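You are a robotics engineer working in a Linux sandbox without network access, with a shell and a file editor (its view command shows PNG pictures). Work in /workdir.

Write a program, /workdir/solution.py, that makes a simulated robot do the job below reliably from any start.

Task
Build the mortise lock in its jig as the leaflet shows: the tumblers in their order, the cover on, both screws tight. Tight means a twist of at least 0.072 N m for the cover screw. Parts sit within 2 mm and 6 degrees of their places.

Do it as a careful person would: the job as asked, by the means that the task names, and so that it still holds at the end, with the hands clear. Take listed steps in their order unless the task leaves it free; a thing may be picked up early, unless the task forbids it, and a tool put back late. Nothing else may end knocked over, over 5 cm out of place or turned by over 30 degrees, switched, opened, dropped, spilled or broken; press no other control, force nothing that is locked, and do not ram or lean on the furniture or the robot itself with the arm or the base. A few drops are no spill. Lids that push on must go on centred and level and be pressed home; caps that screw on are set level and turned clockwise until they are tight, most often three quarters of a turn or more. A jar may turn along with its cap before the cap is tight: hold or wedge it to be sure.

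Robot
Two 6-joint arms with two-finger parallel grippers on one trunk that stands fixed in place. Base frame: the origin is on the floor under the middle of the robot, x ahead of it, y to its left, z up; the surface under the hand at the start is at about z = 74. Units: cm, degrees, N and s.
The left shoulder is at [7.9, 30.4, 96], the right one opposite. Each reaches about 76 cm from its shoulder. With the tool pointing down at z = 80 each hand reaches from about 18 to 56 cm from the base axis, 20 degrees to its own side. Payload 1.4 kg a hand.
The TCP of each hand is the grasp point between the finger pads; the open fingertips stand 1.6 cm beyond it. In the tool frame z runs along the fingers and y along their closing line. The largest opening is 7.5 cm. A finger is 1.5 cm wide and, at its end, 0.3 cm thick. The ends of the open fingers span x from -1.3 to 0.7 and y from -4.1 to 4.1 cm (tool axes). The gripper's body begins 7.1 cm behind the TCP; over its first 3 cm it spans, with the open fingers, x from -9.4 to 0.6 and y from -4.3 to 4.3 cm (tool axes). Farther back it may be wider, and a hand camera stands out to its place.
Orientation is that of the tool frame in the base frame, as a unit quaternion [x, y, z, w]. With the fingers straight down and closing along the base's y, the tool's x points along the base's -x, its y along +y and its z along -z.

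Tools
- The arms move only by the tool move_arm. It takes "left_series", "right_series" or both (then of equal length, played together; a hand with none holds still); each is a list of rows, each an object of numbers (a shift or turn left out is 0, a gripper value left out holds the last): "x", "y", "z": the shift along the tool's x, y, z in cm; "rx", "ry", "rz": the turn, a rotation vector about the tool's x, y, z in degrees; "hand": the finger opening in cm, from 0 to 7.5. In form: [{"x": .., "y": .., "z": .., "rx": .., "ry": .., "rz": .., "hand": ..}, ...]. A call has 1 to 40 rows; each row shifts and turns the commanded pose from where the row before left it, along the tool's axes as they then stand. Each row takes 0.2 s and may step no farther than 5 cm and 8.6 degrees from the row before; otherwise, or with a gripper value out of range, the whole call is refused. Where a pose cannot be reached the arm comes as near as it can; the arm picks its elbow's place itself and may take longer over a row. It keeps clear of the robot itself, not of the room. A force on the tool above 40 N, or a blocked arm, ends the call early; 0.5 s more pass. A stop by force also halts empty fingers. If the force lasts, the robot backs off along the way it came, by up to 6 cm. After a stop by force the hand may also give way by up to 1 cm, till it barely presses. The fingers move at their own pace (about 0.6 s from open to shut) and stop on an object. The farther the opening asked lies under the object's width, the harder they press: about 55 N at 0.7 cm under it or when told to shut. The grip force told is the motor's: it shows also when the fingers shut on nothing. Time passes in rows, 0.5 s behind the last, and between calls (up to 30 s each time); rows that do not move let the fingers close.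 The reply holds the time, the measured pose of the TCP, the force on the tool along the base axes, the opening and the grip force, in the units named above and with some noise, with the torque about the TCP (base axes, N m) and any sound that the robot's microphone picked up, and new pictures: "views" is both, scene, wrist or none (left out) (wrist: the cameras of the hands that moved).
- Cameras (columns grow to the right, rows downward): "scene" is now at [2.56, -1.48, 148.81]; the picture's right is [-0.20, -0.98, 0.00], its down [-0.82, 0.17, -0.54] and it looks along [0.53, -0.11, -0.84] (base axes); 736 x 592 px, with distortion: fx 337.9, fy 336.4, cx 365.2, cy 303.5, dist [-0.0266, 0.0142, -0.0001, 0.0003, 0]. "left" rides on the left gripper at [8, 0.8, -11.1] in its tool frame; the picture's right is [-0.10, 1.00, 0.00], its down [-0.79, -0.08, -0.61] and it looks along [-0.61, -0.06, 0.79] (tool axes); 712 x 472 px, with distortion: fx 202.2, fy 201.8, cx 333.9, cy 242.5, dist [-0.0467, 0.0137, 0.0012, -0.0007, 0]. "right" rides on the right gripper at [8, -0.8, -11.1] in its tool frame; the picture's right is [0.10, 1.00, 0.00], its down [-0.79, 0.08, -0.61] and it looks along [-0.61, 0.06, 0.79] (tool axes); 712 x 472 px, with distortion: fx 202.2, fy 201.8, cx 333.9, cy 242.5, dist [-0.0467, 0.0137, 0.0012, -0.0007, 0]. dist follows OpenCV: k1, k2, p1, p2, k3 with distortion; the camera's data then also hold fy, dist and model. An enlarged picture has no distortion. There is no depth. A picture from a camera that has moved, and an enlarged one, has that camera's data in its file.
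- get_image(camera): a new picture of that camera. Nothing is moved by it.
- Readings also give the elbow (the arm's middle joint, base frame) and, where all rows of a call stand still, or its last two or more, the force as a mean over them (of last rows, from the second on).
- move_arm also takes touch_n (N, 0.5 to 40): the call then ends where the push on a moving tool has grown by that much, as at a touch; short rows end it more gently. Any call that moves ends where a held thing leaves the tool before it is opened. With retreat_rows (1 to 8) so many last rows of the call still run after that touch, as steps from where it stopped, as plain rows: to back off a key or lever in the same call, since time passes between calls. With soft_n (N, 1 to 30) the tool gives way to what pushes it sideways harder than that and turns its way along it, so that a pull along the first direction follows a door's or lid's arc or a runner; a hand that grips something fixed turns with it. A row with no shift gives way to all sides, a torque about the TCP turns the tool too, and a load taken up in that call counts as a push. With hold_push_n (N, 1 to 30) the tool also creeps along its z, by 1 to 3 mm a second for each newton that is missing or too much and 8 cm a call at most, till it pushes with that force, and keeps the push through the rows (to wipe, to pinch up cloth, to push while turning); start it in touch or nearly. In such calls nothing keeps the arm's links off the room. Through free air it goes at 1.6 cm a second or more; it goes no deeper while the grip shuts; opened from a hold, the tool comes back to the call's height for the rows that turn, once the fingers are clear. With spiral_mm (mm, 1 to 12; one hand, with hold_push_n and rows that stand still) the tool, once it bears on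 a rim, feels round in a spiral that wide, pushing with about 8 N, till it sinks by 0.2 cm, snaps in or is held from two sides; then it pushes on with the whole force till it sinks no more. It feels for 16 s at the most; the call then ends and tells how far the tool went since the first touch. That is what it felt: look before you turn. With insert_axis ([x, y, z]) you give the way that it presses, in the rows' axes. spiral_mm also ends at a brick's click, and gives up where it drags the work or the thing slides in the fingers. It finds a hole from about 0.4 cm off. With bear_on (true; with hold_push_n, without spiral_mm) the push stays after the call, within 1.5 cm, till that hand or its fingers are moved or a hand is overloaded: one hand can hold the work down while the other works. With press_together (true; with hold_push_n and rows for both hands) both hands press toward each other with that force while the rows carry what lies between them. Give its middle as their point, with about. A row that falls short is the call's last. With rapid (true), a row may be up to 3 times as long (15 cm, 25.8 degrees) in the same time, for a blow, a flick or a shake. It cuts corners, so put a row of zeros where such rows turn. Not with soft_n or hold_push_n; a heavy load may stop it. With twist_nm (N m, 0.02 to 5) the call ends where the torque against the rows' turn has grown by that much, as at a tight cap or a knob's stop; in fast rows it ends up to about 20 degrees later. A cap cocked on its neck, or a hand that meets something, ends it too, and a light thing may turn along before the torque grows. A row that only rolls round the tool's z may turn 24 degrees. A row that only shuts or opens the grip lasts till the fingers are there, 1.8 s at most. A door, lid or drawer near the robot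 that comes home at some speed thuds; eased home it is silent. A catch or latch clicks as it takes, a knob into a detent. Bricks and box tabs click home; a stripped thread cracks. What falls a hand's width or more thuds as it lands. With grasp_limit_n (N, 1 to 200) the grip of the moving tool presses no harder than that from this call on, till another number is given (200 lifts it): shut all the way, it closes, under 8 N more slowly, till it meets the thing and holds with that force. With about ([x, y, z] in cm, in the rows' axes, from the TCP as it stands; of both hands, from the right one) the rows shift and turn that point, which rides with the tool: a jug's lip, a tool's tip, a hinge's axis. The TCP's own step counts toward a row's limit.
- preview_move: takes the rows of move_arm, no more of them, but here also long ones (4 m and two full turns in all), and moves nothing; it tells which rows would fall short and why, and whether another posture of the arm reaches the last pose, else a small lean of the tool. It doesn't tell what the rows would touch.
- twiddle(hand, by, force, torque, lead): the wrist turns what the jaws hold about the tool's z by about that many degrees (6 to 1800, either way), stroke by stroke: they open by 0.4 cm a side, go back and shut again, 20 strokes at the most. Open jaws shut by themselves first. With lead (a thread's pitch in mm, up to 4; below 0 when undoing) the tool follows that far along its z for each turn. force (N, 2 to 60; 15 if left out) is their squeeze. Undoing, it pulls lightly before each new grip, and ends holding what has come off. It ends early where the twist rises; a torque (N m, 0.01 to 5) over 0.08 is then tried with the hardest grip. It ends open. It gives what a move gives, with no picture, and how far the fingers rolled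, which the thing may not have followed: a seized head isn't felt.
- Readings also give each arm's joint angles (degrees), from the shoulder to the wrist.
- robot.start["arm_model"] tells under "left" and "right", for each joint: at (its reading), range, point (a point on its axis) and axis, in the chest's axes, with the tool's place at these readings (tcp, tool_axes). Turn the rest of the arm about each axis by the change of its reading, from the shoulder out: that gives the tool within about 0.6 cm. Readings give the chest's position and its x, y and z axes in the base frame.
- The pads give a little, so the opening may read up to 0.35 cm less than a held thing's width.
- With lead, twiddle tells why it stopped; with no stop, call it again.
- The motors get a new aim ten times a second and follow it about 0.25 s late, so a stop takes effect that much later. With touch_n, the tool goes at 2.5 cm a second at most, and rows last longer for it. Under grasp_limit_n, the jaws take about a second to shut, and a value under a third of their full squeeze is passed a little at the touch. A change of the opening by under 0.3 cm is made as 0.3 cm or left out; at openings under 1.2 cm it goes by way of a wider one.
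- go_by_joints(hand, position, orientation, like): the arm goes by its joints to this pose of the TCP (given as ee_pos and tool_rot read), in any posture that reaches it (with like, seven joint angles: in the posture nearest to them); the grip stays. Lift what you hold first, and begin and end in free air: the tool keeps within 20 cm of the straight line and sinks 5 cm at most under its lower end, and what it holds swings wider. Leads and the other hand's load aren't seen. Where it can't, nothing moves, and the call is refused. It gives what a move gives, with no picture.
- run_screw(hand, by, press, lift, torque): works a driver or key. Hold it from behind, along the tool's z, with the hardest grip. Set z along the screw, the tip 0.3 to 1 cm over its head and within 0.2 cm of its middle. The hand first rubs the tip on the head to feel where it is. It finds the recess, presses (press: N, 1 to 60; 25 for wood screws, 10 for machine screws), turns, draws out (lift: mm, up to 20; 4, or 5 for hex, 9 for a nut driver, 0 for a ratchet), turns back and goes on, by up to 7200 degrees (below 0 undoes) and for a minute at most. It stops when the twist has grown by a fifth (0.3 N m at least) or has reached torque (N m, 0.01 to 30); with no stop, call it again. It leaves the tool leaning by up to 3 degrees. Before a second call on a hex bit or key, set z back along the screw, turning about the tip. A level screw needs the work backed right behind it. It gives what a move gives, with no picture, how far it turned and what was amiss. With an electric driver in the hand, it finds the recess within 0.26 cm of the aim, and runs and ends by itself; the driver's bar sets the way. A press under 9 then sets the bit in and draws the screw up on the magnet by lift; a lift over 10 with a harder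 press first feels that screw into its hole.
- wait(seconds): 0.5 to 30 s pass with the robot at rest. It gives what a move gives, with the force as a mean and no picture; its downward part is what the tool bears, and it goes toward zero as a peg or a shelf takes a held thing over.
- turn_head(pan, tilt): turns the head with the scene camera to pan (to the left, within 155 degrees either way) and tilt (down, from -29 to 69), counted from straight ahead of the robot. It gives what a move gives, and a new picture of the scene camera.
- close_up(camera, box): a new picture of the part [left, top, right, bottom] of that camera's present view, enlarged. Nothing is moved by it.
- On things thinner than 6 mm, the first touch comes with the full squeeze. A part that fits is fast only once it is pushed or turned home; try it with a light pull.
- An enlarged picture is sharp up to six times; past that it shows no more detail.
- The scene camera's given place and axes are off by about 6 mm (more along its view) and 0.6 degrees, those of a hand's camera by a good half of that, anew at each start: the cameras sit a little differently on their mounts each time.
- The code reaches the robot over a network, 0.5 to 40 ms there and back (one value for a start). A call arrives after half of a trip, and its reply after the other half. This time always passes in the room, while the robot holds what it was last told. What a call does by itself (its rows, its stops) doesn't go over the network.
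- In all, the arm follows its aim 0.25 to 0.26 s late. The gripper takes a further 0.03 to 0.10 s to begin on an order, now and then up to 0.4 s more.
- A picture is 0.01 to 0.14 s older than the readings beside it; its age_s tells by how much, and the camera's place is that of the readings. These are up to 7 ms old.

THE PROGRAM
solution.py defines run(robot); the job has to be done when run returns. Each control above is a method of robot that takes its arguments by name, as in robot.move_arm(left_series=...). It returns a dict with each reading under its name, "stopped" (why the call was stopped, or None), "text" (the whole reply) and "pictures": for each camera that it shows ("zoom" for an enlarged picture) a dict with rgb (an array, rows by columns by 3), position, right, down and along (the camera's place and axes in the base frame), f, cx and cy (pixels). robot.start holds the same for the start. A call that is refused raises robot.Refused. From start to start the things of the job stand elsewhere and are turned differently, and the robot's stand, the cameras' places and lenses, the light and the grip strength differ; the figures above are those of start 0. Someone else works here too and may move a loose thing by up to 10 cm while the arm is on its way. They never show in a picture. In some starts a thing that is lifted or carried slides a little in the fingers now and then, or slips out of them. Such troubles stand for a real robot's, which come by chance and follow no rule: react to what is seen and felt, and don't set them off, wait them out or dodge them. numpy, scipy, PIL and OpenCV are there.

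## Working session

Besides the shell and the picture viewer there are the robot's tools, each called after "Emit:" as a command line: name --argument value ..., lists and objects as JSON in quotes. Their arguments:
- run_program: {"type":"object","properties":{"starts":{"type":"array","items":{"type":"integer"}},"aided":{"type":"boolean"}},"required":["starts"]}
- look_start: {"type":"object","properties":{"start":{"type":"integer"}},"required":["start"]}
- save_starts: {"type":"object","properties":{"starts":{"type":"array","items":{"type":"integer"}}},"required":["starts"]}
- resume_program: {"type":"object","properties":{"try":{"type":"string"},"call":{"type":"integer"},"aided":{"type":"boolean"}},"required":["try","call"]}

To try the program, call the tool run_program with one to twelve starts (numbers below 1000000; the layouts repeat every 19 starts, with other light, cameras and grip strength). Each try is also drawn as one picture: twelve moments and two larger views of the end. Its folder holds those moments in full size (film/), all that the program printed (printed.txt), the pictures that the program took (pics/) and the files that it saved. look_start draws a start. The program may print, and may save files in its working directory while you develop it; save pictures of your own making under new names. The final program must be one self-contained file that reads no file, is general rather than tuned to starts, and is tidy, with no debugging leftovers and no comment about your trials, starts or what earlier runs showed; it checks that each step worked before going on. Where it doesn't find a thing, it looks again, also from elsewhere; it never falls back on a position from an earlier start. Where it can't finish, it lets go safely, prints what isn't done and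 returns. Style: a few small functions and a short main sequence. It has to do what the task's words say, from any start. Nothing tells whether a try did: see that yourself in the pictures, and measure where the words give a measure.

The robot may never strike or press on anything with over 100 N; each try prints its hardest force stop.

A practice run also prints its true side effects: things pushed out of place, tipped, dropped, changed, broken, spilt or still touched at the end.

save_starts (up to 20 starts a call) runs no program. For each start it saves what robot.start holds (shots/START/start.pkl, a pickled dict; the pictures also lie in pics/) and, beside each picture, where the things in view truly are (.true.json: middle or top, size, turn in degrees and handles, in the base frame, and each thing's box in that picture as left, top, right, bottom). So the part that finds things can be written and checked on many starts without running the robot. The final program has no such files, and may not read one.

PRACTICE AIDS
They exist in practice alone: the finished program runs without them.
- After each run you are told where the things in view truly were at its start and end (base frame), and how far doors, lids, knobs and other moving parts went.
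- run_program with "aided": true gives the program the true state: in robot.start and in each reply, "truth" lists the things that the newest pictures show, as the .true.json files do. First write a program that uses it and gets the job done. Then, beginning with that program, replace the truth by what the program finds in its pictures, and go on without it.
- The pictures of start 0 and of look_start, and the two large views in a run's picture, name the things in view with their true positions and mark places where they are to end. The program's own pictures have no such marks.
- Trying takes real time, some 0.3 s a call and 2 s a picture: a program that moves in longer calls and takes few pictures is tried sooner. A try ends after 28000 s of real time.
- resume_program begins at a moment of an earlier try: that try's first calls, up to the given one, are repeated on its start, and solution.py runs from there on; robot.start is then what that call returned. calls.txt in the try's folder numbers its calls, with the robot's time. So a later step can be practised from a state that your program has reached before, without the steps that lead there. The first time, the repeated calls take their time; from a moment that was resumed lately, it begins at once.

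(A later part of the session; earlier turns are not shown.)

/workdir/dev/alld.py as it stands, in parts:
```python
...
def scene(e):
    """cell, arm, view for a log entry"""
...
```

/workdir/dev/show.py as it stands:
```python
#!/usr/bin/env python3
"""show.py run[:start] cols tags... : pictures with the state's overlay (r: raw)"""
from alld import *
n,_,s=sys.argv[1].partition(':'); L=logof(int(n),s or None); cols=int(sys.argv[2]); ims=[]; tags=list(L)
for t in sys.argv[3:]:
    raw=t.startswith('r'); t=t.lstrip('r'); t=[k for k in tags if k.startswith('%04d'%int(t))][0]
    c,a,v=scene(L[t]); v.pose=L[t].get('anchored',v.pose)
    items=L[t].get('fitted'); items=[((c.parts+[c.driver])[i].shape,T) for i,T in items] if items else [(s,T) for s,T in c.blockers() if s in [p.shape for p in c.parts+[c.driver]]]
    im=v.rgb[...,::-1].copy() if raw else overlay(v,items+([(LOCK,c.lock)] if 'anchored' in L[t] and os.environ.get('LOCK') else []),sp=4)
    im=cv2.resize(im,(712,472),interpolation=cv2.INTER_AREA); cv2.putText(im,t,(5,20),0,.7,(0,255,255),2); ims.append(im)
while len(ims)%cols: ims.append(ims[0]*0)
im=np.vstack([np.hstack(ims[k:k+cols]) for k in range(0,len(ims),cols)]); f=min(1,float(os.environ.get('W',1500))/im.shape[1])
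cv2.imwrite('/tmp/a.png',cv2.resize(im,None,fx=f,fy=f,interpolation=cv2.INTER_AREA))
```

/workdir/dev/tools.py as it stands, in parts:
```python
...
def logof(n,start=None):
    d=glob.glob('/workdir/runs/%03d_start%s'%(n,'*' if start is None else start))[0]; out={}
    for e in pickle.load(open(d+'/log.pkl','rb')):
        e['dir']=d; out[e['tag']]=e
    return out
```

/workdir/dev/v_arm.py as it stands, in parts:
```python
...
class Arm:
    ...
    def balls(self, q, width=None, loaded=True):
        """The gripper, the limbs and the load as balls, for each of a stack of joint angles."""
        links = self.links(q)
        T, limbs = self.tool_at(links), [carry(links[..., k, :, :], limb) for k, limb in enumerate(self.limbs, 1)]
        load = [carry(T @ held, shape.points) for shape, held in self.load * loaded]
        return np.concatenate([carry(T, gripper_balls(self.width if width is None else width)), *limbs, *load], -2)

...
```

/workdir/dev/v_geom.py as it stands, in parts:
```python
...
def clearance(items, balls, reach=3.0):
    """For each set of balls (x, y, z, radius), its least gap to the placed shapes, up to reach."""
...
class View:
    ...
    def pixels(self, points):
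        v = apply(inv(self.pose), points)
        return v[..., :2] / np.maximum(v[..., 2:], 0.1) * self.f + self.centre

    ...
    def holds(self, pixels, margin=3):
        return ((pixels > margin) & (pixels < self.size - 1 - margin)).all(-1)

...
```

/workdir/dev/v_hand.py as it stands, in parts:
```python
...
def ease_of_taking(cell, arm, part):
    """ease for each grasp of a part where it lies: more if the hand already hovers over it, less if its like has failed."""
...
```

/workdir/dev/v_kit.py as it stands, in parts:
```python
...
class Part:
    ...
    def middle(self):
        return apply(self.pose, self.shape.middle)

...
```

```bash
cd /workdir/dev; LOCK=1 ./show.py 56:105 2 182 183 r182 r183; cp /tmp/a.png /tmp/b.png; ./lg 056_start105 xxx | sed -n '/===== switch/,/===== motor/p' | grep -v "^left_\|^right_\|^right j\|^chest\|^head" | cut -c1-170 | tail -22
```

```text
727 refine 0727r q .72 [-.14 -.11 .05 .72 .13 -.84]
728 post_observer h-50 t45 [-3. 30. 24.] own [ 1. -12. 9.]
729 lock 0729r q .77 [-.02 -.44 -.12 -.32 .48 -.34]
730 lock 0730l q .75 [.01 -.07 .11 -.48 -.45 -.29]
730 refine 0729r,0730l q .78 [-.04 .17 -.13 -1.44 -.47 .69]
731 settle 21,2,47
732 lock 0732r q .75 [-.19 .22 . -.22 .52 -.07]
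733 lock 0733l q .77 [.05 -.12 .13 -.38 -.35 -.26]
733 refine 0732r,0733l q .82 [.01 .01 .01 2.03 -.3 -.47]
735 settle 16,17,46 11,8,39
737 lock 0737r q .74 [-.09 -.01 .08 -.08 .33 -.03]
738 lock 0738l q .78 [.02 -.09 .09 -.41 -.29 -.26]
738 refine 0737r,0738l q .81 [-. -.02 .02 -.21 -.06 -.85]
738 seated True [-.05 -.06 .11 .04 .16 -.98]
738 seated True c [-.05 -.06 .11 .04 .16 -.98]
740 grip 2.49 2.48 .1
742 lock 0742r q .72 [-.18 -.09 -.15 -.11 .72 -.1 ]
743 lock 0743l q .79 [.01 -.09 .11 -.4 -.26 -.25]
743 refine 0742r,0743l q .88 [-.03 -.07 .09 .17 .36 -.44]
743 seated True [-.03 -.07 .09 .17 .36 -.44]
743 noted True [-.03 -.07 .09 .17 .36 -.44]
743 ===== motor
```

View /tmp/a.png

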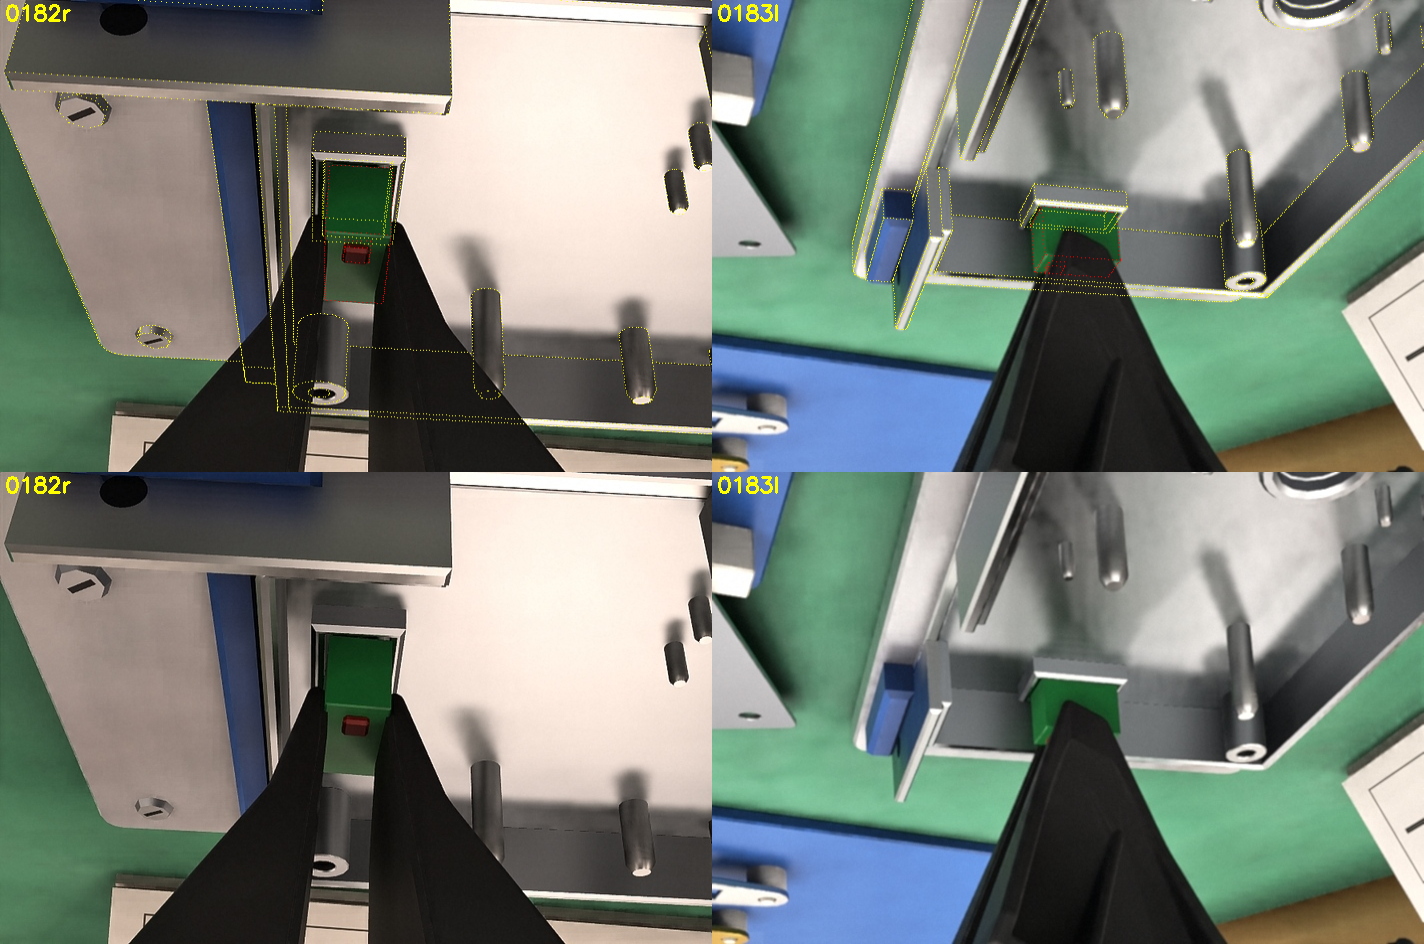

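```bash
cd /workdir/runs; for d in 048_* 05[346]_*; do echo -n "$d: "; sed -n '/===== switch/,/===== motor/p' $d/log.txt | grep "choose_move\|at grasp" | tail -2 | sed 's/.*switch//; s/.*at grasp//' | tr '\n' ' '; sed -n '/===== switch/,/===== motor/p' $d/log.txt | grep -c "seated False  \[ *-\?0\."; done; cd ../dev; ./lg 056_start127 "^left_\|^right_\|^right j\|^chest\|^head\| lock 0\|guesses\|noted\|BLOCKED\|refine\|seated False" | sed -n '/===== brass/,/===== cover/p' | cut -c1-150
```

```text
048_start57:  right w 2.0 pick h-28 t24 place h-91 t24 e94  [ 0.03 -0.06  0.11] 0
048_start59:  right w 1.0 pick h-39 t24 place h-0 t24 e74  [-0.03  0.03  0.04] 0
048_start61:  right w 2.0 pick h49 t17 place h90 t18 e77  [-0.14 -0.04  0.06] 0
048_start62:  right w 1.0 pick h-14 t18 place h-0 t18 e96  [ 0.2  -0.04  0.14] 0
048_start63:  right w 2.0 pick h-139 t1 place h90 t12 e76  [0.03 0.03 0.01] 0
048_start64:  right w 2.0 pick h-14 t17 place h90 t18 e76  [-0.1  -0.11  0.11] 0
053_start77:  right w 1.0 pick h-32 t-31 place h-140 t-30 e93  right w 1.0 pick h-32 t-31 place h-140 t-30 e93 0
053_start79:  right w 1.0 pick h46 t17 place h1 t18 e83  [ 0.01 -0.04  0.05] 0
054_start84:  right w 2.0 pick h-52 t18 place h-90 t18 e96  [ 0.03 -0.02  0.01] 0
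054_start85:  right w 1.0 pick h96 t5 place h-0 t6 e70  [ 0.1  -0.03  0.15] 0
054_start86:  right w 1.0 pick h-96 t25 place h1 t24 e76  [-0.02 -0.01  0.01] 0
054_start87:  right w 2.0 pick h-34 t24 place h90 t24 e64  [ 0.03 -0.06  0.14] 0
054_start96:  right w 1.0 pick h-30 t-6 place h40 t-6 e42  right w 1.0 pick h-31 t-6 place h40 t-6 e42 0
054_start98:  right w 1.0 pick h45 t17 place h-0 t18 e82  [ 0.02 -0.07 -0.04] 0
056_start105:  right w 2.0 pick h51 t23 place h89 t24 e59  [ 0.09 -0.03  0.06] 102
056_start116:  right w 1.0 pick h80 t23 place h0 t24 e73  [ 0.03 -0.03  0.04] 0
056_start118:  right w 2.0 pick h50 t17 place h90 t18 e78  [-0.04 -0.03  0.13] 4
056_start119:  right w 1.0 pick h-14 t18 place h-0 t18 e95  [-0.2   0.11 -0.12] 0
056_start126:  right w 2.0 pick h70 t6 place h91 t6 e80  [0.04 0.   0.08] 0
056_start127:  right w 1.0 pick h-4 t17 place h-0 t18 e76  [ 0.07 -0.13 -0.07] 0
056_start128:  right w 2.0 pick h42 t35 place h90 t36 e86  [ 0.25 -0.06  0.34] 0
056_start129:  right w 2.0 pick h95 t-13 place h90 t-12 e89  [ 0.1  -0.11  0.13] 0
431 ===== brass tumbler
431 choose_move brass tumbler right w 2.2 pick h-6 t23 place h-0 t24 e82
433 spot brass tumbler True [42.85 -36.96 75.38] yaw -6 down [-.01 .02 -1. ]
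433 choose_move brass tumbler right w 2.2 pick h-6 t24 place h-0 t24 e82
435 settle 3,6,14
436 at grasp [-.1 -.03 -.05]
437 grip 0 2.11 27.0
441 post_observer h-51 t61 [-5. 28. 14.] own [-13. -1. 9.]
445 settle 37,-24,22 19,6,49
455 settle -8,-4,2 37,1,38 35,2,51 19,-2,54 3,5,35 16,19,45 17,16,33 11,-22,29
458 seated True [-.02 -.01 .53 .88 .31 .23]
458 seated True c [-.02 -.01 .53 .88 .31 .23]
460 grip 2.71 2.69 .1
463 seated True [-.02 -.01 .05 -.71 .49 -.3 ]
463 ===== black tumbler
463 choose_move black tumbler right w 2.2 pick h-4 t25 place h-0 t24 e81
465 spot black tumbler True [42.02 -42.55 75.51] yaw -5 down [.02 .01 -1. ]
465 choose_move black tumbler right w 2.2 pick h-5 t23 place h-0 t24 e81
468 settle 22,-20,19 7,-2,6
469 at grasp [.01 -.01 .02]
470 grip 0 2.11 25.8
473 post_observer h-51 t61 [-5. 28. 14.] own [-13. -1. 9.]
479 settle 13,-23,25 50,4,57 34,3,58 15,1,25
482 settle 13,-1,34
485 seated True [-.02 -.04 .2 -.17 .2 .92]
485 seated True c [-.02 -.04 .2 -.17 .2 .92]
487 grip 2.71 2.69 .0
490 seated True [-.04 -.05 .06 -.74 .33 1.31]
490 ===== steel tumbler
490 choose_move steel tumbler right w 2.2 pick h-6 t23 place h-0 t24 e81
492 spot steel tumbler True [43.36 -31.43 75.22] yaw -6 down [-.01 .01 -1. ]
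492 choose_move steel tumbler right w 2.2 pick h-6 t24 place h-0 t24 e81
494 settle 3,-5,2
495 at grasp [-.27 .04 -.01]
496 grip 0 2.11 26.3
499 post_observer h-51 t61 [-5. 28. 14.] own [-13. -1. 9.]
504 settle 49,-18,40 33,5,50 17,2,45
506 settle 
526 settle 31,-2,50 -8,9,35 44,18,76 9,-8,22
536 settle 13,16,53 2,13,52 28,6,30 5,14,32 19,-3,28 22,8,42 7,-7,47 2,-4,32
555 settle 10,19,61 5,18,59 11,3,22
559 settle 4,15,28 12,-3,32
577 settle 43,24,86 15,7,41
581 settle 10,20,32 6,-3,24
602 settle 34,3,59 2,6,54 -8,-1,33 33,14,56 17,-4,33
608 settle 4,-5,19 32,14,54 -5,5,33 7,8,25
624 put_in:1652 < deliver:1859 < shift_part:1876 < fit_part:1891 < persist:1912 Setback('the steel tumbler does not go in')
625 grip 0 2.11 26.2
630 grip 3.11 3.08 .0
631 choose_move steel tumbler right w 2.2 pick h-6 t25 place h-0 t24 e82
633 spot steel tumbler True [43.62 -31.39 75.78] yaw -6 down [-.01 .02 -1. ]
633 choose_move steel tumbler right w 2.2 pick h-6 t25 place h-0 t24 e82
637 settle -1,-14,-8 2,-19,-2 -5,-3,2
638 at grasp [.02 .01 .1 ]
639 grip 0 2.11 25.7
642 post_observer h-51 t61 [-5. 28. 15.] own [-13. -1. 9.]
645 settle 26,6,48
648 settle 16,4,47
651 seated True [-.01 -.03 .08 .47 .4 .07]
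651 seated True c [-.01 -.03 .08 .47 .4 .07]
653 grip 2.71 2.69 .0
656 seated True [-.05 .02 .07 -.79 .31 -.35]
656 ===== cover
```

```bash
cd /workdir/dev; F="^left_\|^right_\|^right j\|^chest\|^head\| lock 0\|noted\|BLOCKED\|post_obs"; for s in 116 127 105; do echo "#### $s"; ./lg 056_start$s "$F" | sed -n '/===== spring/,/===== follower/p' | cut -c1-170 | head -48; done
```

```text
#### 116
183 ===== spring
183 choose_move spring left w 2.8 pick h97 t-0 place h50 t0 e98
185 guesses ['1.49', '1.47', '1.06', '1.04', '1.01']
185 refine 0185l q .58 [.07 -.14 . .04 -.04 -.09]
185 seated False [-3.67 21.03 -.56 -.21 -.21 7.02]
185 spot spring True [55.5 21.87 75.11] yaw -173 down [.01 -. -1. ]
185 choose_move spring left w 1.2 pick h7 t42 place h0 t42 e71
187 guesses ['1.35', '1.34', '0.97', '0.94', '0.91']
187 refine 0187l q .50 [-.19 -.02 -. .01 .02 .67]
187 seated False [-4.67 21.3 -.57 .3 -.12 1.32]
187 spot spring True [54.5 22.13 75.1 ] yaw 1 down [-. -. -1.]
187 choose_move spring None
187 approach:1466 < shift_part:1872 < fit_part:1891 < persist:1912 Setback('the spring cannot be reached')
200 stock spring 1.38
200 choose_move spring left w 2.8 pick h97 t-0 place h50 t0 e110
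202 guesses ['1.49', '1.49', '1.08', '1.06', '0.98']
202 refine 0202l q .53 [.09 -.16 . -.01 .04 -.85]
202 seated False [-3.64 20.79 -.55 -.2 -.56 5.9 ]
202 spot spring True [55.52 21.63 75.12] yaw 6 down [-.01 . -1. ]
202 choose_move spring left w 1.2 pick h6 t37 place h0 t36 e60
204 guesses ['1.33', '1.32', '1.06', '1.02', '1.01']
204 refine 0204l q .59 [-.06 .02 -. . .32 -.11]
204 seated False [-4.52 21.35 -.51 -. 3.03 1.16]
204 spot spring True [54.65 22.19 75.16] yaw -179 down [-.05 . -1. ]
204 choose_move spring left w 2.8 pick h91 t0 place h50 t0 e110
206 guesses ['1.49', '1.49', '1.08', '1.07', '1.05']
206 refine 0206l q .61 [.05 -.23 . .03 -.04 .18]
206 seated False [-3.69 21.06 -.55 .36 -.49 6.74]
206 spot spring True [55.47 21.9 75.12] yaw -173 down [.01 .01 -1. ]
208 settle 5,0,-1
209 at grasp [-.12 -.04 -.03]
210 grip 0 2.69 25.9
212 refine 0212l q .49 [.12 .11 -.44 5.15 3.41 1.94]
217 grip 3.09 3.11 .1
218 choose_move spring left w 1.2 pick h-40 t42 place h0 t42 e71
220 guesses ['1.69', '1.68', '0.84', '0.82', '0.66']
220 refine 0220l q .54 [-.13 .08 -.01 .32 .31 1.12]
220 seated False [-20.92 38.6 -1.06 -.06 -.4 -40.7 ]
220 spot spring True [38.25 39.44 74.61] yaw -41 down [-.01 -. -1. ]
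220 choose_move spring left w 1.2 pick h-41 t42 place h0 t42 e71
224 settle 15,-9,12 12,-5,1 0,-9,-5
225 at grasp [-.13 -.03 .05]
226 grip 0 1.06 26.5
228 refine 0228l q .73 [.27 -.15 -.18 2.75 1.26 .85]
232 refine 0231l,0232r q .69 [.39 -.06 -.09 -.13 -.39 .17]
235 settle 27,-18,49 20,-16,34 12,-14,46
237 refine 0236l,0237r q .78 [.18 -.02 -.05 1.09 -.35 -.12]
238 settle 14,-8,44
#### 127
150 ===== spring
150 choose_move spring left w 2.8 pick h-83 t36 place h-90 t36 e49
152 guesses ['1.11', '1.10', '1.03', '0.99', '0.80']
152 refine 0152l q .58 [.14 -.29 .01 .03 .05 11.72]
152 seated False [-8.21 23.89 -.51 -.05 -1.03 6.62]
152 spot spring True [50.07 20.05 75.13] yaw 6 down [-.02 . -1. ]
152 choose_move spring left w 1.2 pick h6 t37 place h-80 t36 e55
154 guesses ['1.23', '1.23', '0.92', '0.91', '0.90']
154 refine 0154l q .60 [-.07 -.04 -. .01 .23 1.83]
154 seated False [-8.7 23.31 -.53 -.17 1.02 -.65]
154 spot spring True [49.58 19.47 75.12] yaw -1 down [.02 . -1. ]
156 settle 4,-5,1
158 at grasp [.14 -.12 .18]
159 grip 0 .0 6.2
160 grip 1.6 1.6 .1
161 grasp:1500 < shift_part:1875 < fit_part:1891 < persist:1912 Setback('the fingers did not close on the spring')
161 choose_move spring left w 1.2 pick h-1 t41 place h-100 t42 e52
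163 guesses ['1.21', '1.18', '0.92', '0.90', '0.83']
163 refine 0163l q .81 [-.26 .13 -. -.05 .11 -6.81]
163 seated False [-8.79 23.27 -.52 -.49 1.01 5.99]
163 spot spring True [49.48 19.43 75.12] yaw 6 down [.02 .01 -1. ]
163 choose_move spring left w 1.2 pick h6 t41 place h-100 t42 e52
170 settle 19,3,9 20,-2,4 15,-3,4 6,9,-1 11,7,9 -9,2,-5
171 at grasp [-.04 -.05 .08]
172 grip 0 .0 .1
173 grip 1.6 1.6 .0
174 grasp:1500 < shift_part:1875 < fit_part:1891 < persist:1912 Setback('the fingers did not close on the spring')
174 choose_move spring left w 2.8 pick h-84 t36 place h-50 t36 e60
176 guesses ['0.65', '0.65', '0.64', '0.64', '0.64']
176 spot spring False
177 guesses ['1.44', '1.39', '1.22', '1.17', '1.12']
177 refine 0177l q .69 [.17 -.82 -. -. .01 2.54]
177 seated False [-8.05 23.83 -.53 -.04 -.48 9.97]
177 spot spring True [50.23 19.99 75.11] yaw -170 down [.01 -. -1. ]
177 choose_move spring left w 1.2 pick h10 t42 place h-20 t42 e57
179 guesses ['0.85', '0.85', '0.84', '0.83', '0.83']
179 spot spring False
180 guesses ['1.49', '1.47', '1.21', '1.19', '0.91']
180 refine 0180l q .84 [-.01 -.02 -. -. .08 .77]
180 seated False [-8.65 23.13 -.53 -.09 .65 6.13]
180 spot spring True [49.63 19.29 75.11] yaw -174 down [-.01 -. -1. ]
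182 settle 5,-1,20
184 at grasp [-.05 -.04 -.05]
185 grip 0 1.05 27.5
187 refine 0187l q .82 [.66 .19 -.37 1.42 7.44 -1.3 ]
192 grip 1.45 1.44 .0
193 choose_move spring right w 1.2 pick h-20 t37 place h-0 t36 e67
197 guesses ['1.71', '1.71', '0.92', '0.91', '0.88']
#### 105
860 ===== spring
860 choose_move spring left w 2.8 pick h-99 t0 place h-70 t0 e96
862 guesses ['1.12', '1.11', '0.95', '0.91', '0.89']
862 refine 0862l q .62 [.01 .24 -. -.07 .05 .76]
862 seated False [-8.28 22.28 -.53 .99 -1.06 -7.59]
862 spot spring True [50.51 23.31 75.12] yaw -8 down [-.02 -.02 -1. ]
862 choose_move spring left w 2.8 pick h-98 t-1 place h110 t0 e78
865 settle 1,-13,10 -3,-2,-1
867 at grasp [-.03 -.13 -.05]
868 grip 0 2.71 28.3
870 refine 0870l q .54 [-.09 -.25 -.24 9.5 -1.84 .78]
876 grip 3.11 3.1 .1
877 choose_move spring left w 1.2 pick h20 t36 place h-1 t36 e47
879 guesses ['1.61', '1.60', '0.82', '0.81', '0.70']
879 refine 0879l q .85 [.04 .01 -.03 -.3 .58 .21]
879 seated False [-11.23 44.63 -1.04 -.69 2.52 19.89]
879 spot spring True [47.56 45.66 74.62] yaw 19 down [.05 . -1. ]
879 choose_move spring left w 1.2 pick h19 t33 place h-1 t36 e47
882 settle 14,7,19 -0,1,-1
883 at grasp [. .04 .11]
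884 grip 0 1.03 26.9
886 refine 0886l q .87 [.2 .02 -.28 .62 -.8 -.32]
889 refine 0888l,0889r q .81 [-.1 . .05 .93 .31 -.28]
892 settle 46,-0,34 38,-18,68 21,-4,33
894 refine 0893l,0894r q .80 [.02 -. . -.73 -.65 .29]
899 settle 1,-15,56 11,-12,1 18,-12,38 26,-14,92 10,-6,26
902 refine 0901l,0902r q .80 [-.37 -.02 -.27 .01 -7.8 -1.54]
902 seated False [-.53 .02 -.29 .37 -7.31 -1.45]
902 reach:716 < press:750 < try_entry:1604 < <genexpr>:1650 < put_in:1650 < deliver:1859 < shift_part:1876 < fit_part:1891 < persist:1912 Setback('the left arm cannot rea
903 grip 0 1.06 27.4
903 travel:1120 < put_in:1646 < deliver:1859 < shift_part:1869 < fit_part:1891 < persist:1912 Setback('the left arm cannot reach there')
904 grip 0 1.06 27.4
909 grip 1.46 1.45 .0
910 choose_move spring left w 1.2 pick h40 t36 place h-1 t36 e47
912 guesses ['1.68', '1.68', '0.86', '0.85', '0.67']
912 refine 0912l q .88 [.02 .02 -.02 -.17 .24 -.15]
912 seated False [-13.41 8.19 -1.06 .04 -.21 40.93]
912 spot spring True [45.38 9.22 74.6 ] yaw -140 down [. -. -1.]
912 choose_move spring left w 1.2 pick h40 t36 place h-1 t36 e47
917 settle 5,-11,9 -11,5,0 18,20,-16 0,-3,18
918 at grasp [.01 -.09 .16]
919 grip 0 1.08 26.6
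921 refine 0921l q .85 [.06 -.05 -.11 -1.86 1.88 -1.69]
925 refine 0924l,0925r q .78 [-.19 -.01 .13 .32 -2.5 -.99]
927 settle 32,-8,61 11,-4,26
929 refine 0928l,0929r q .74 [-. . -.05 .44 1.99 .38]
931 settle 43,-17,95 10,-5,22
934 refine 0933l,0934r q .80 [-.03 -.01 -.09 -.32 -2.38 1.02]
```

```bash
cd /workdir/dev; ./show.py 56:127 3 152 154 163 180 187 r163
```

```text
(no output)
```

View /tmp/a.png

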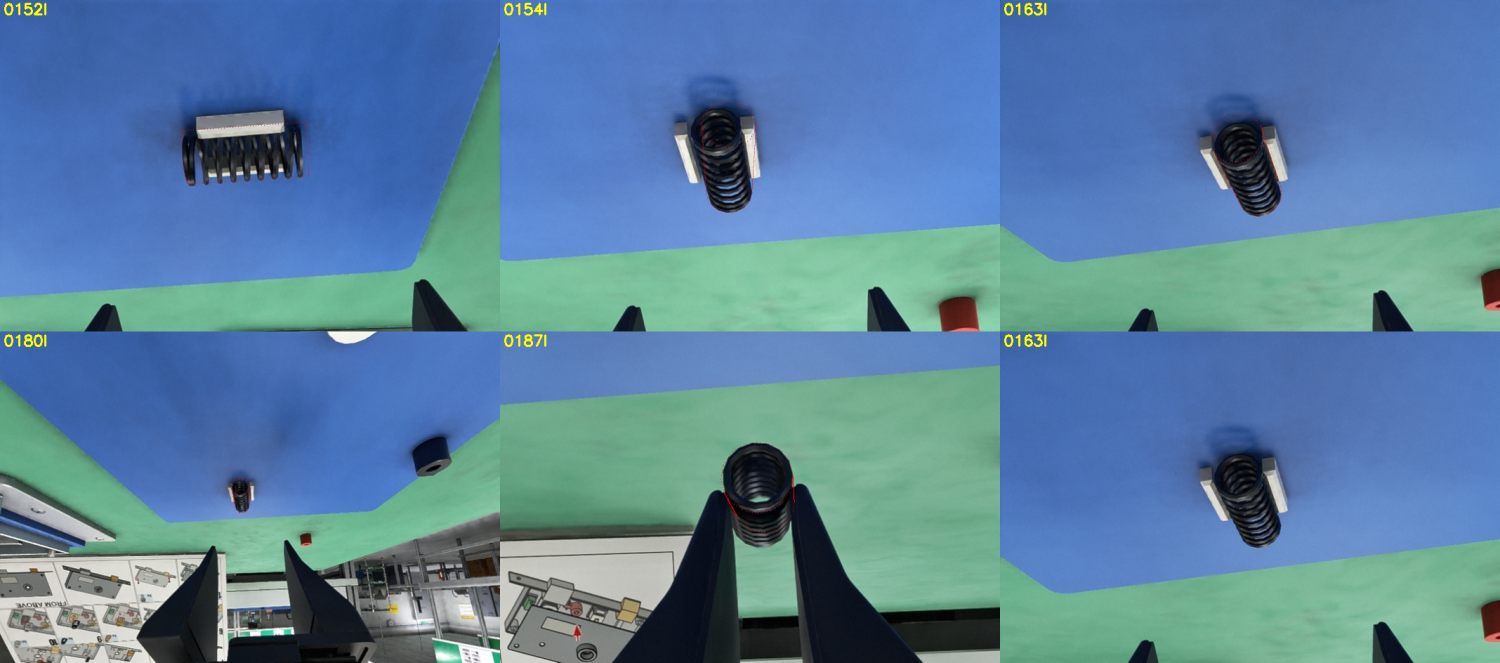

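```bash
cd /workdir/dev; ./m x_log x_log2; cat alld.py | head -60; cat > t26.py <<'EOF'
from alld import *
import alld; alld.say=lambda *a: None
L=logof(56,'116'); cell,arm,v=scene(L['0187l']); cell.top=scene(L['0013top'])[2]
part=cell.parts[3]; part.pose=L['0187l']['fitted'][0][1]
print(part.middle)
for s,T in cell.rests: print('rest',s.corners.min(0).round(1),s.corners.max(0).round(1))
for a in cell.arms: print(a.side,np.isfinite(ease_of_taking(cell,a,part)).sum())
cell.rests=[]
for a in cell.arms: print(a.side,np.isfinite(ease_of_taking(cell,a,part)).sum())
EOF
python3 t26.py; F="^left_\|^right_\|^right j\|^chest\|^head\| lock 0\|noted\|BLOCKED\|post_obs\|settle"; ./lg 056_start105 "$F" | sed -n '/===== follower/,/===== cam/p' | cut -c1-170 | head -70
```

```text
from tools import *
for n in 'v_geom v_case v_parts v_chain v_arm v_scene v_kit v_cell v_hand v_drive v_job'.split():
    if os.path.exists('/workdir/dev/'+n+'.py'): exec(compile(open('/workdir/dev/'+n+'.py').read(),n,'exec'))
import tools; tools.View=View
def restore(c,s):
    c.lock,c.leaflet,c.rack=s['lock'],s['leaflet'],s['rack']; c.rests=[(Shape(x),np.eye(4)) for x in s['rests']]
    if c.rack is not None: c.driver.pose=c.rack@c.driver.seat
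    for p,(T,d) in zip(c.parts+[c.driver],s['parts']): p.pose,p.done=T,d
    for a,d in zip(c.arms,s['arms']):
        a.q,a.command,a.width,a.errors,a.eye,a.fixes=d['q'],d['command'],d['width'],d['errors'],d['eye'],d['fixes']; a.load=[((c.parts+[c.driver])[i].shape,h) for i,h in d['load']]
    if c.arms[0].fixes: c.stand=shift(*np.mean([(inv(undo)-a.chain.pose(q))[:3,3] for a in c.arms for q,undo in a.fixes],0))
def scene(e):
    """cell, arm, view for a log entry"""
    class R: start=pickle.load(open('/workdir/shots/0/start.pkl','rb'))
    if os.path.exists(e['dir']+'/start.pkl'): R.start=pickle.load(open(e['dir']+'/start.pkl','rb'))
    c=Cell(R); restore(c,e['state'])
    if 'f' not in e: return c,None,None
    v=View(dict(rgb=cv2.imread(e['dir']+'/p_%s.jpg'%e['tag'])[...,::-1],f=e['f'],cx=e['centre'][0],cy=e['centre'][1]),e['pose'])
    a=c.arms[e['tag'][-1]=='r']; a.look=lambda *x: v
    return c,a,v
[54.498 22.134 75.102]
rest [43.4 23.5 74.5] [46.5 26.6 75.6]
rest [54.4 21.1 74.5] [56.5 21.7 75.6]
rest [ 55.5 -45.5  74.5] [ 58.5 -40.1  75.6]
left 0
right 0
left 28
right 0
939 ===== follower
939 choose_move follower right w 2.27 pick h57 t25 place h-80 t24 e108
942 guesses ['1.42', '1.13', '1.11', '1.08', '1.08']
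942 refine 0942r q .85 [-.15 -.38 .46 12.98 -.22 2.3 ]
942 seated False [-17.5 14.93 -.39 -113.61 64.78 38.93]
942 spot follower True [39.05 13.01 75.42] yaw 72 down [.74 .32 .58]
942 choose_move follower None
942 approach:1466 < shift_part:1872 < fit_part:1891 < persist:1912 Setback('the follower cannot be reached')
954 choose_move follower None
956 guesses ['1.25', '1.49', '1.18', '1.15', '1.15']
956 refine 0956l q .43 [-.14 .18 .01 -11.86 5.24 -13.62]
956 refine 0956l q .53 [.02 -. -.07 -1.24 1.75 -.16]
956 refine 0956l q .38 [.05 -. .15 .08 .56 -5.29]
956 refine 0956l q .49 [-.05 .23 -.44 -3.54 -18.18 -1.93]
956 refine 0956l q .39 [-.37 -.14 -.16 8.38 -2.19 -3.18]
956 spot follower False
957 guesses ['1.34', '1.29', '1.58', '1.27', '1.55']
957 refine 0957l q .59 [-.15 -.24 .04 9.59 -5.46 3.31]
957 refine 0957l q .63 [-.13 .07 .08 -3.96 -4.75 1.02]
957 refine 0957l q .68 [.04 . -.17 -.08 1.33 -.02]
957 refine 0957l q .54 [-.08 -.07 . -4.12 -1.54 2.9 ]
957 seated False [-17.68 14.51 -.92 126.26 -94.56 53.12]
957 spot follower True [38.87 12.58 74.89] yaw 141 down [-.61 .2 .77]
957 choose_move follower None
957 approach:1466 < shift_part:1872 < fit_part:1891 < persist:1912 Setback('the follower cannot be reached')
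969 stock follower 1.30
969 choose_move follower None
971 guesses ['1.29', '1.22', '1.20', '1.16', '1.15']
971 refine 0971l q .50 [.17 -.09 -.38 -5.89 6.9 14.1 ]
971 refine 0971l q .45 [-.24 -.19 .15 11.55 -13.97 -.02]
971 refine 0971l q .49 [.31 -.21 -.04 9.79 13.97 1.25]
971 refine 0971l q .38 [-.33 .09 -.32 -3.52 -19.44 -4.84]
971 spot follower False
972 guesses ['1.37', '1.31', '1.29', '1.26', '1.26']
972 refine 0972l q .65 [-.15 .03 .03 .59 -7.93 3.35]
972 refine 0972l q .71 [-.08 -.08 -.1 -4.55 -8.53 -4.05]
972 refine 0972l q .62 [-.43 .4 .1 -2.21 -15.89 -7.66]
972 refine 0972l q .67 [-.33 -.15 -.04 6.52 -14.05 -.7 ]
972 refine 0972l q .49 [.32 .83 .03 .47 2.82 -8.38]
972 seated False [-16.53 15. .64 83.79 28.18 17.17]
972 spot follower True [40.02 13.07 76.45] yaw 23 down [.11 -.99 -.04]
972 choose_move follower right w 2.27 pick h120 t46 place h48 t-28 e80
976 guesses ['1.06', '1.01', '0.96', '0.92', '0.91']
976 refine 0976r q .56 [-.41 1.33 -.68 1.43 .21 -10.35]
976 refine 0976r q .51 [-.36 .88 -.41 1.49 -2.98 -.1 ]
976 seated False [-17.12 18.19 -1.38 -16.83 -86.59 1.46]
976 spot follower True [39.43 16.26 74.42] yaw 3 down [-.97 .23 -.03]
976 choose_move follower left w .52 pick h80 t5 place h-70 t5 e126
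980 guesses ['1.23', '1.17', '1.13', '1.12', '1.12']
980 refine 0980l q .46 [ .4 .08 -.95 -3.98 3.09 -19.54]
980 refine 0980l q .49 [.02 .1 -.22 9.35 4.76 3.12]
980 refine 0980l q .34 [. .3 -.61 2.57 23.09 2.9 ]
980 refine 0980l q .42 [-.04 .13 -.63 -10.13 -6.12 7.01]
980 spot follower False
981 guesses ['1.43', '1.38', '1.34', '1.25', '1.24']
981 refine 0981l q .65 [-.04 .31 -.09 -4.79 -3.73 -2.05]
981 refine 0981l q .61 [-.01 .12 -.25 .77 -10.73 3.11]
981 refine 0981l q .60 [.02 -.04 -.31 -1.98 -6.78 -9.74]
981 refine 0981l q .55 [.05 .22 -.07 -5.12 -7.35 8.27]
981 seated False [-16.61 14.76 .6 86.58 -64.79 -85.98]
981 spot follower True [39.94 12.83 76.41] yaw -115 down [.34 -.94 .07]
981 choose_move follower left w 2.27 pick h-5 t46 place h135 t-34 e90
983 guesses ['1.15', '1.08', '1.08', '1.07', '1.06']
983 refine 0983l q .44 [ .32 -.01 .16 1.3 -13.28 -.18]
983 refine 0983l q .47 [1.97 -.08 -.45 .62 -.13 -1.17]
983 refine 0983l q .53 [ .3 -.03 -.13 -28.69 -2.7 8.64]
983 refine 0983l q .48 [.48 .28 -.11 -4.03 -.36 6.96]
983 refine 0983l q .34 [.82 -.52 .06 16.57 -2.3 2.32]
983 seated False [-14.62 15.04 -1.27 36.53 60. -84.75]
983 spot follower True [41.92 13.11 74.54] yaw -94 down [.86 .23 -.45]
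```

```bash
cd /workdir/dev; F="^left_\|^right_\|^right j\|^chest\|^head\| lock 0\|noted\|BLOCKED\|post_obs\|settle\|refine\|guesses\|seated"; ./lg 056_start105 "$F" | sed -n '/===== follower/,/===== cam/p' | cut -c1-170 | tail -n +28; ./show.py 56:105 3 942 956 957 972 976 983
```

```text
1000 spot follower True [39.93 13.22 76.77] yaw 4 down [-.06 -.99 -.09]
1000 choose_move follower left w 2.27 pick h-90 t-25 place h44 t46 e119
1002 spot follower True [39.92 13.78 75.98] yaw 7 down [. -.82 -.57]
1002 choose_move follower left w 2.27 pick h-83 t-13 place h-80 t-13 e110
1004 spot follower True [39.94 13.78 75.97] yaw 5 down [.01 -.81 -.59]
1008 at grasp [.02 -.01 .31]
1009 grip 0 2.19 29.9
1016 grip 3.19 3.2 .0
1017 choose_move follower left w 2.27 pick h-81 t-19 place h-80 t-19 e110
1019 spot follower True [38.42 46.37 74.58] yaw 119 down [-.97 .23 . ]
1019 choose_move follower None
1019 approach:1466 < shift_part:1872 < fit_part:1891 < persist:1912 Setback('the follower cannot be reached')
1031 choose_move follower left w 2.27 pick h-68 t-31 place h45 t46 e119
1033 spot follower True [39.56 46.45 75.89] yaw 19 down [-.07 -1. .01]
1033 choose_move follower left w 2.27 pick h-74 t-31 place h44 t46 e119
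1039 at grasp [-.11 .22 .68]
1040 grip 0 .0 17.5
1041 grip 3.27 3.29 .0
1042 grasp:1500 < shift_part:1875 < fit_part:1891 < persist:1912 Setback('the fingers did not close on the follower')
1042 choose_move follower left w 2.27 pick h-74 t-31 place h24 t46 e116
1044 spot follower False
1045 spot follower True [37.55 50.78 74.39] yaw 111 down [.97 .23 -.02]
1045 choose_move follower None
1045 approach:1466 < shift_part:1872 < fit_part:1891 < persist:1912 Setback('the follower cannot be reached')
1057 choose_move follower left w 2.27 pick h125 t-29 place h27 t46 e116
1059 spot follower True [38.52 51.49 75.88] yaw -136 down [-.18 -.98 -.03]
1059 choose_move follower left w 2.27 pick h123 t-29 place h16 t46 e117
1066 at grasp [.08 -.07 .66]
1067 grip 0 2.19 27.0
1074 grip 3.19 3.2 .1
1075 choose_move follower left w 2.27 pick h15 t16 place h-25 t30 e125
1077 spot follower True [51.05 46.64 74.98] yaw 18 down [-.02 -. -1. ]
1077 choose_move follower left w 2.27 pick h-42 t18 place h20 t18 e106
1079 spot follower True [51.01 46.54 75.1 ] yaw 18 down [-.01 . -1. ]
1083 at grasp [-.13 -.04 -.07]
1084 grip 0 2.19 28.0
1091 grip 3.19 3.17 .0
1092 choose_move follower right w 2.27 pick h125 t36 place h46 t36 e75
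1096 spot follower True [38.89 12.67 75.34] yaw 83 down [-.02 -.01 -1. ]
1096 choose_move follower right w 2.27 pick h128 t37 place h46 t36 e75
1102 at grasp [-.02 .01 -.07]
1103 grip 0 2.21 28.3
1108 lock 1108r q .80 [-.08 -.15 -.13 -.16 .27 .44]
1109 lock 1109l q .78 [.2 .05 .03 -.14 .01 .09]
1114 lock 1114r q .81 [-.19 .03 .05 -.24 .04 .19]
1115 lock 1115l q .75 [-.01 -.11 .03 -. -.15 .14]
1119 lock 1119r q .79 [-.04 -.02 .12 -.03 -.1 .25]
1120 lock 1120l q .76 [.04 -.03 .01 .05 -.17 .18]
1122 grip 2.81 2.81 .1
1124 lock 1124r q .82 [-.24 -.06 -.23 -.12 .11 .21]
1125 lock 1125l q .76 [.09 -.01 -.02 -.16 -.25 .13]
1125 ===== cam
```

View /tmp/a.png

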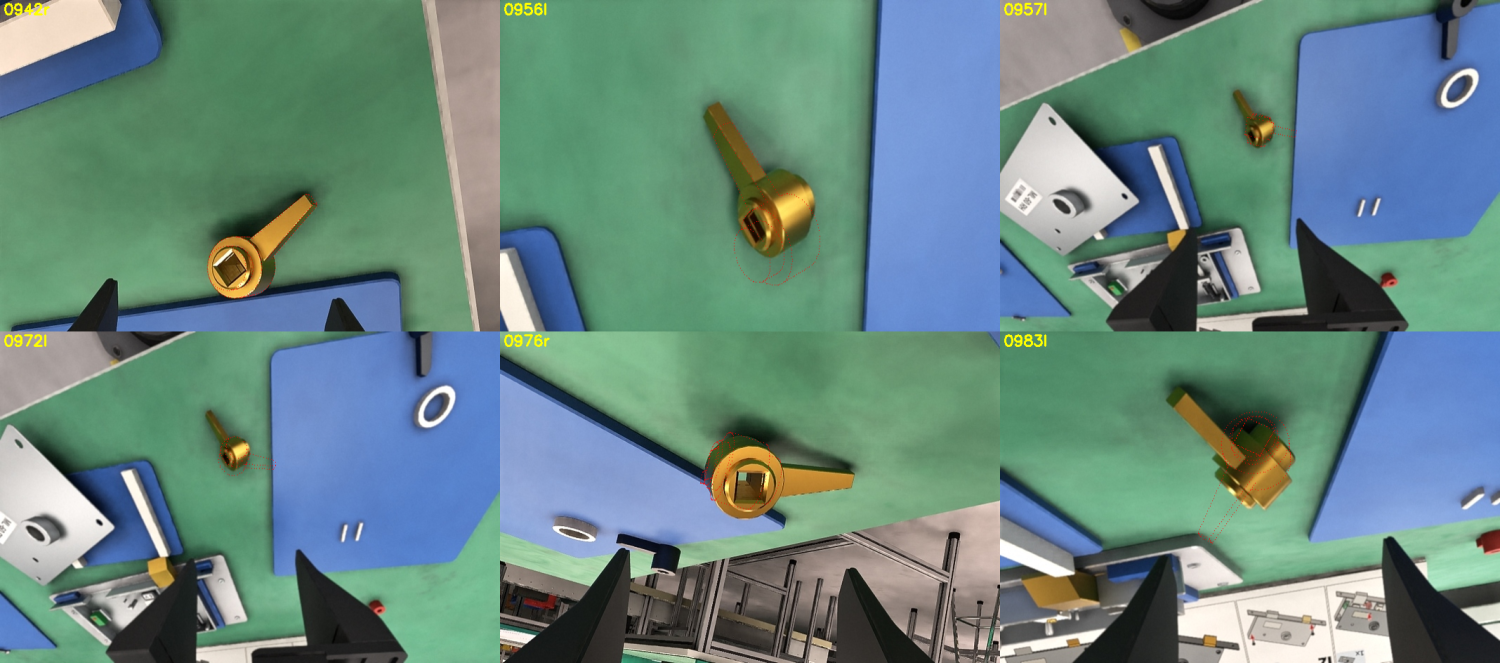

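```bash
cd /workdir/dev; cat ../runs/056_start105/printed.txt | head -30; ls ../runs/056_start105/p_*top.jpg; python3 - <<'EOF'
from alld import *
L=logof(56,'105')
ims=[]
for t in [k for k in L if k.endswith('top')][:4]:
    c,a,v=scene(L[t]); p=v.pixels(np.array([40,11,74.])).astype(int)
    im=v.rgb[p[1]-160:p[1]+160,p[0]-180:p[0]+180,::-1].copy(); cv2.putText(im,t,(5,20),0,.7,(0,255,255),2); ims.append(im)
cv2.imwrite('/tmp/a.png',np.hstack(ims))
EOF
ls ../runs/056_start105/film | head -30
```

```text
Setback: the right arm was stopped: stopped in row 4 (right hand): the held thing left the tool; the commanded pose is now the measured one
The switch has slipped out.
Setback: the switch does not go in
Setback: the switch does not go in
Setback: the switch does not go in
Setback: the switch does not go in
Setback: the left arm cannot reach there
Setback: the left arm cannot reach there
Setback: the follower cannot be reached
Setback: the follower cannot be reached
Setback: the follower cannot be made out
Setback: the follower cannot be reached
Setback: the fingers did not close on the follower
Setback: the follower cannot be reached
Setback: the brass tumbler is not in the fingers
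Setback: the right arm was stopped: stopped in row 11 (right hand): the held thing left the tool; the commanded pose is now the measured one
Setback: the brass tumbler is not where it was
Setback: the brass tumbler cannot be reached
Setback: the brass tumbler cannot be reached
Setback: the brass tumbler cannot be reached
Setback: the brass tumbler cannot be reached
Setback: the brass tumbler cannot be reached
Setback: the brass tumbler cannot be reached
Giving up: the brass tumbler cannot be reached
Not done: fit the brass tumbler, fit the black tumbler, fit the steel tumbler, fit the cover, fit the left screw, fit the right screw, tighten the left screw, tighten the right screw
../runs/056_start105/p_0013top.jpg
../runs/056_start105/p_0954top.jpg
../runs/056_start105/p_0969top.jpg
../runs/056_start105/p_0998top.jpg
../runs/056_start105/p_1031top.jpg
../runs/056_start105/p_1057top.jpg
../runs/056_start105/p_1296top.jpg
../runs/056_start105/p_1316top.jpg
../runs/056_start105/p_1336top.jpg
../runs/056_start105/p_1357top.jpg
../runs/056_start105/p_1378top.jpg
../runs/056_start105/p_1398top.jpgls: cannot access '../runs/056_start105/film': No such file or directory
```

View /tmp/a.png

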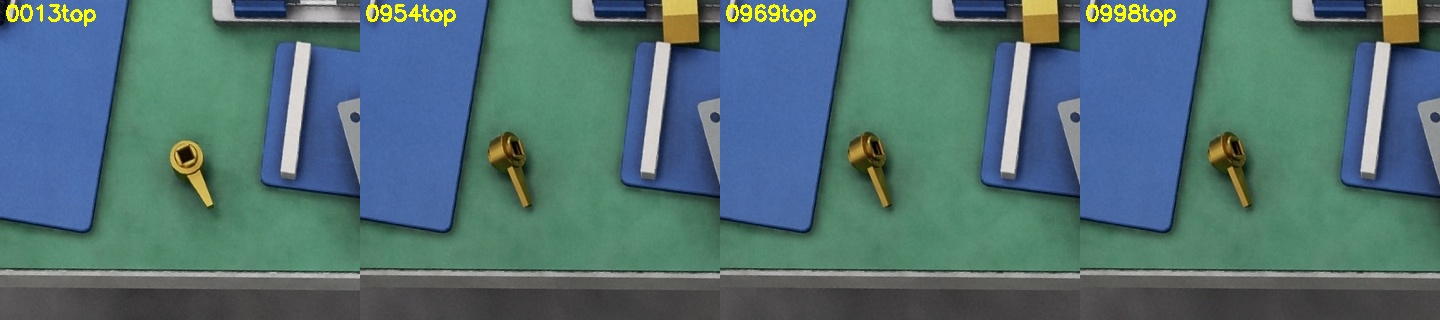

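```bash
cd /workdir/dev; python3 - <<'EOF'
from alld import *
L=logof(56,'105')
for t,e in L.items():
    if 'f' in e and not t.endswith('top') and e['state']['calls']<960:
        c,a,v=scene(e); f=c.parts[4]
        if f.pose is None: continue
        g=[clearance([(f.shape,f.pose)],x.balls(x.q),6.0) for x in c.arms]
        low=[clearance([(f.shape,f.pose)],x.balls(x.q)-[0,0,3.5,0],6.0) for x in c.arms]
        p=v.pixels(f.middle)
        if min(low)<2.5 or v.holds(p) and e['state']['calls']>700: print(t,np.round(g,1),np.round(low,1),f.middle.round(1),v.holds(p))
EOF
```

```text
0701r [6. 6.] [6. 6.] [38.1  9.7 75.4] True
0763r [6. 2.] [6.  0.8] [38.1  9.7 75.4] False
0771r [6.  2.9] [6.  2.2] [38.1  9.7 75.4] False
0912l [2.6 6. ] [1.4 6. ] [38.1  9.7 75.4] False
0921l [3.3 6. ] [1.9 6. ] [38.1  9.7 75.4] False
0942r [6. 3.] [6.  1.8] [38.1  9.7 75.4] True
0956l [6. 6.] [5. 6.] [38.7 12.5 75.3] True
0957l [6. 6.] [5.1 6. ] [38.7 12.5 75.3] True
```

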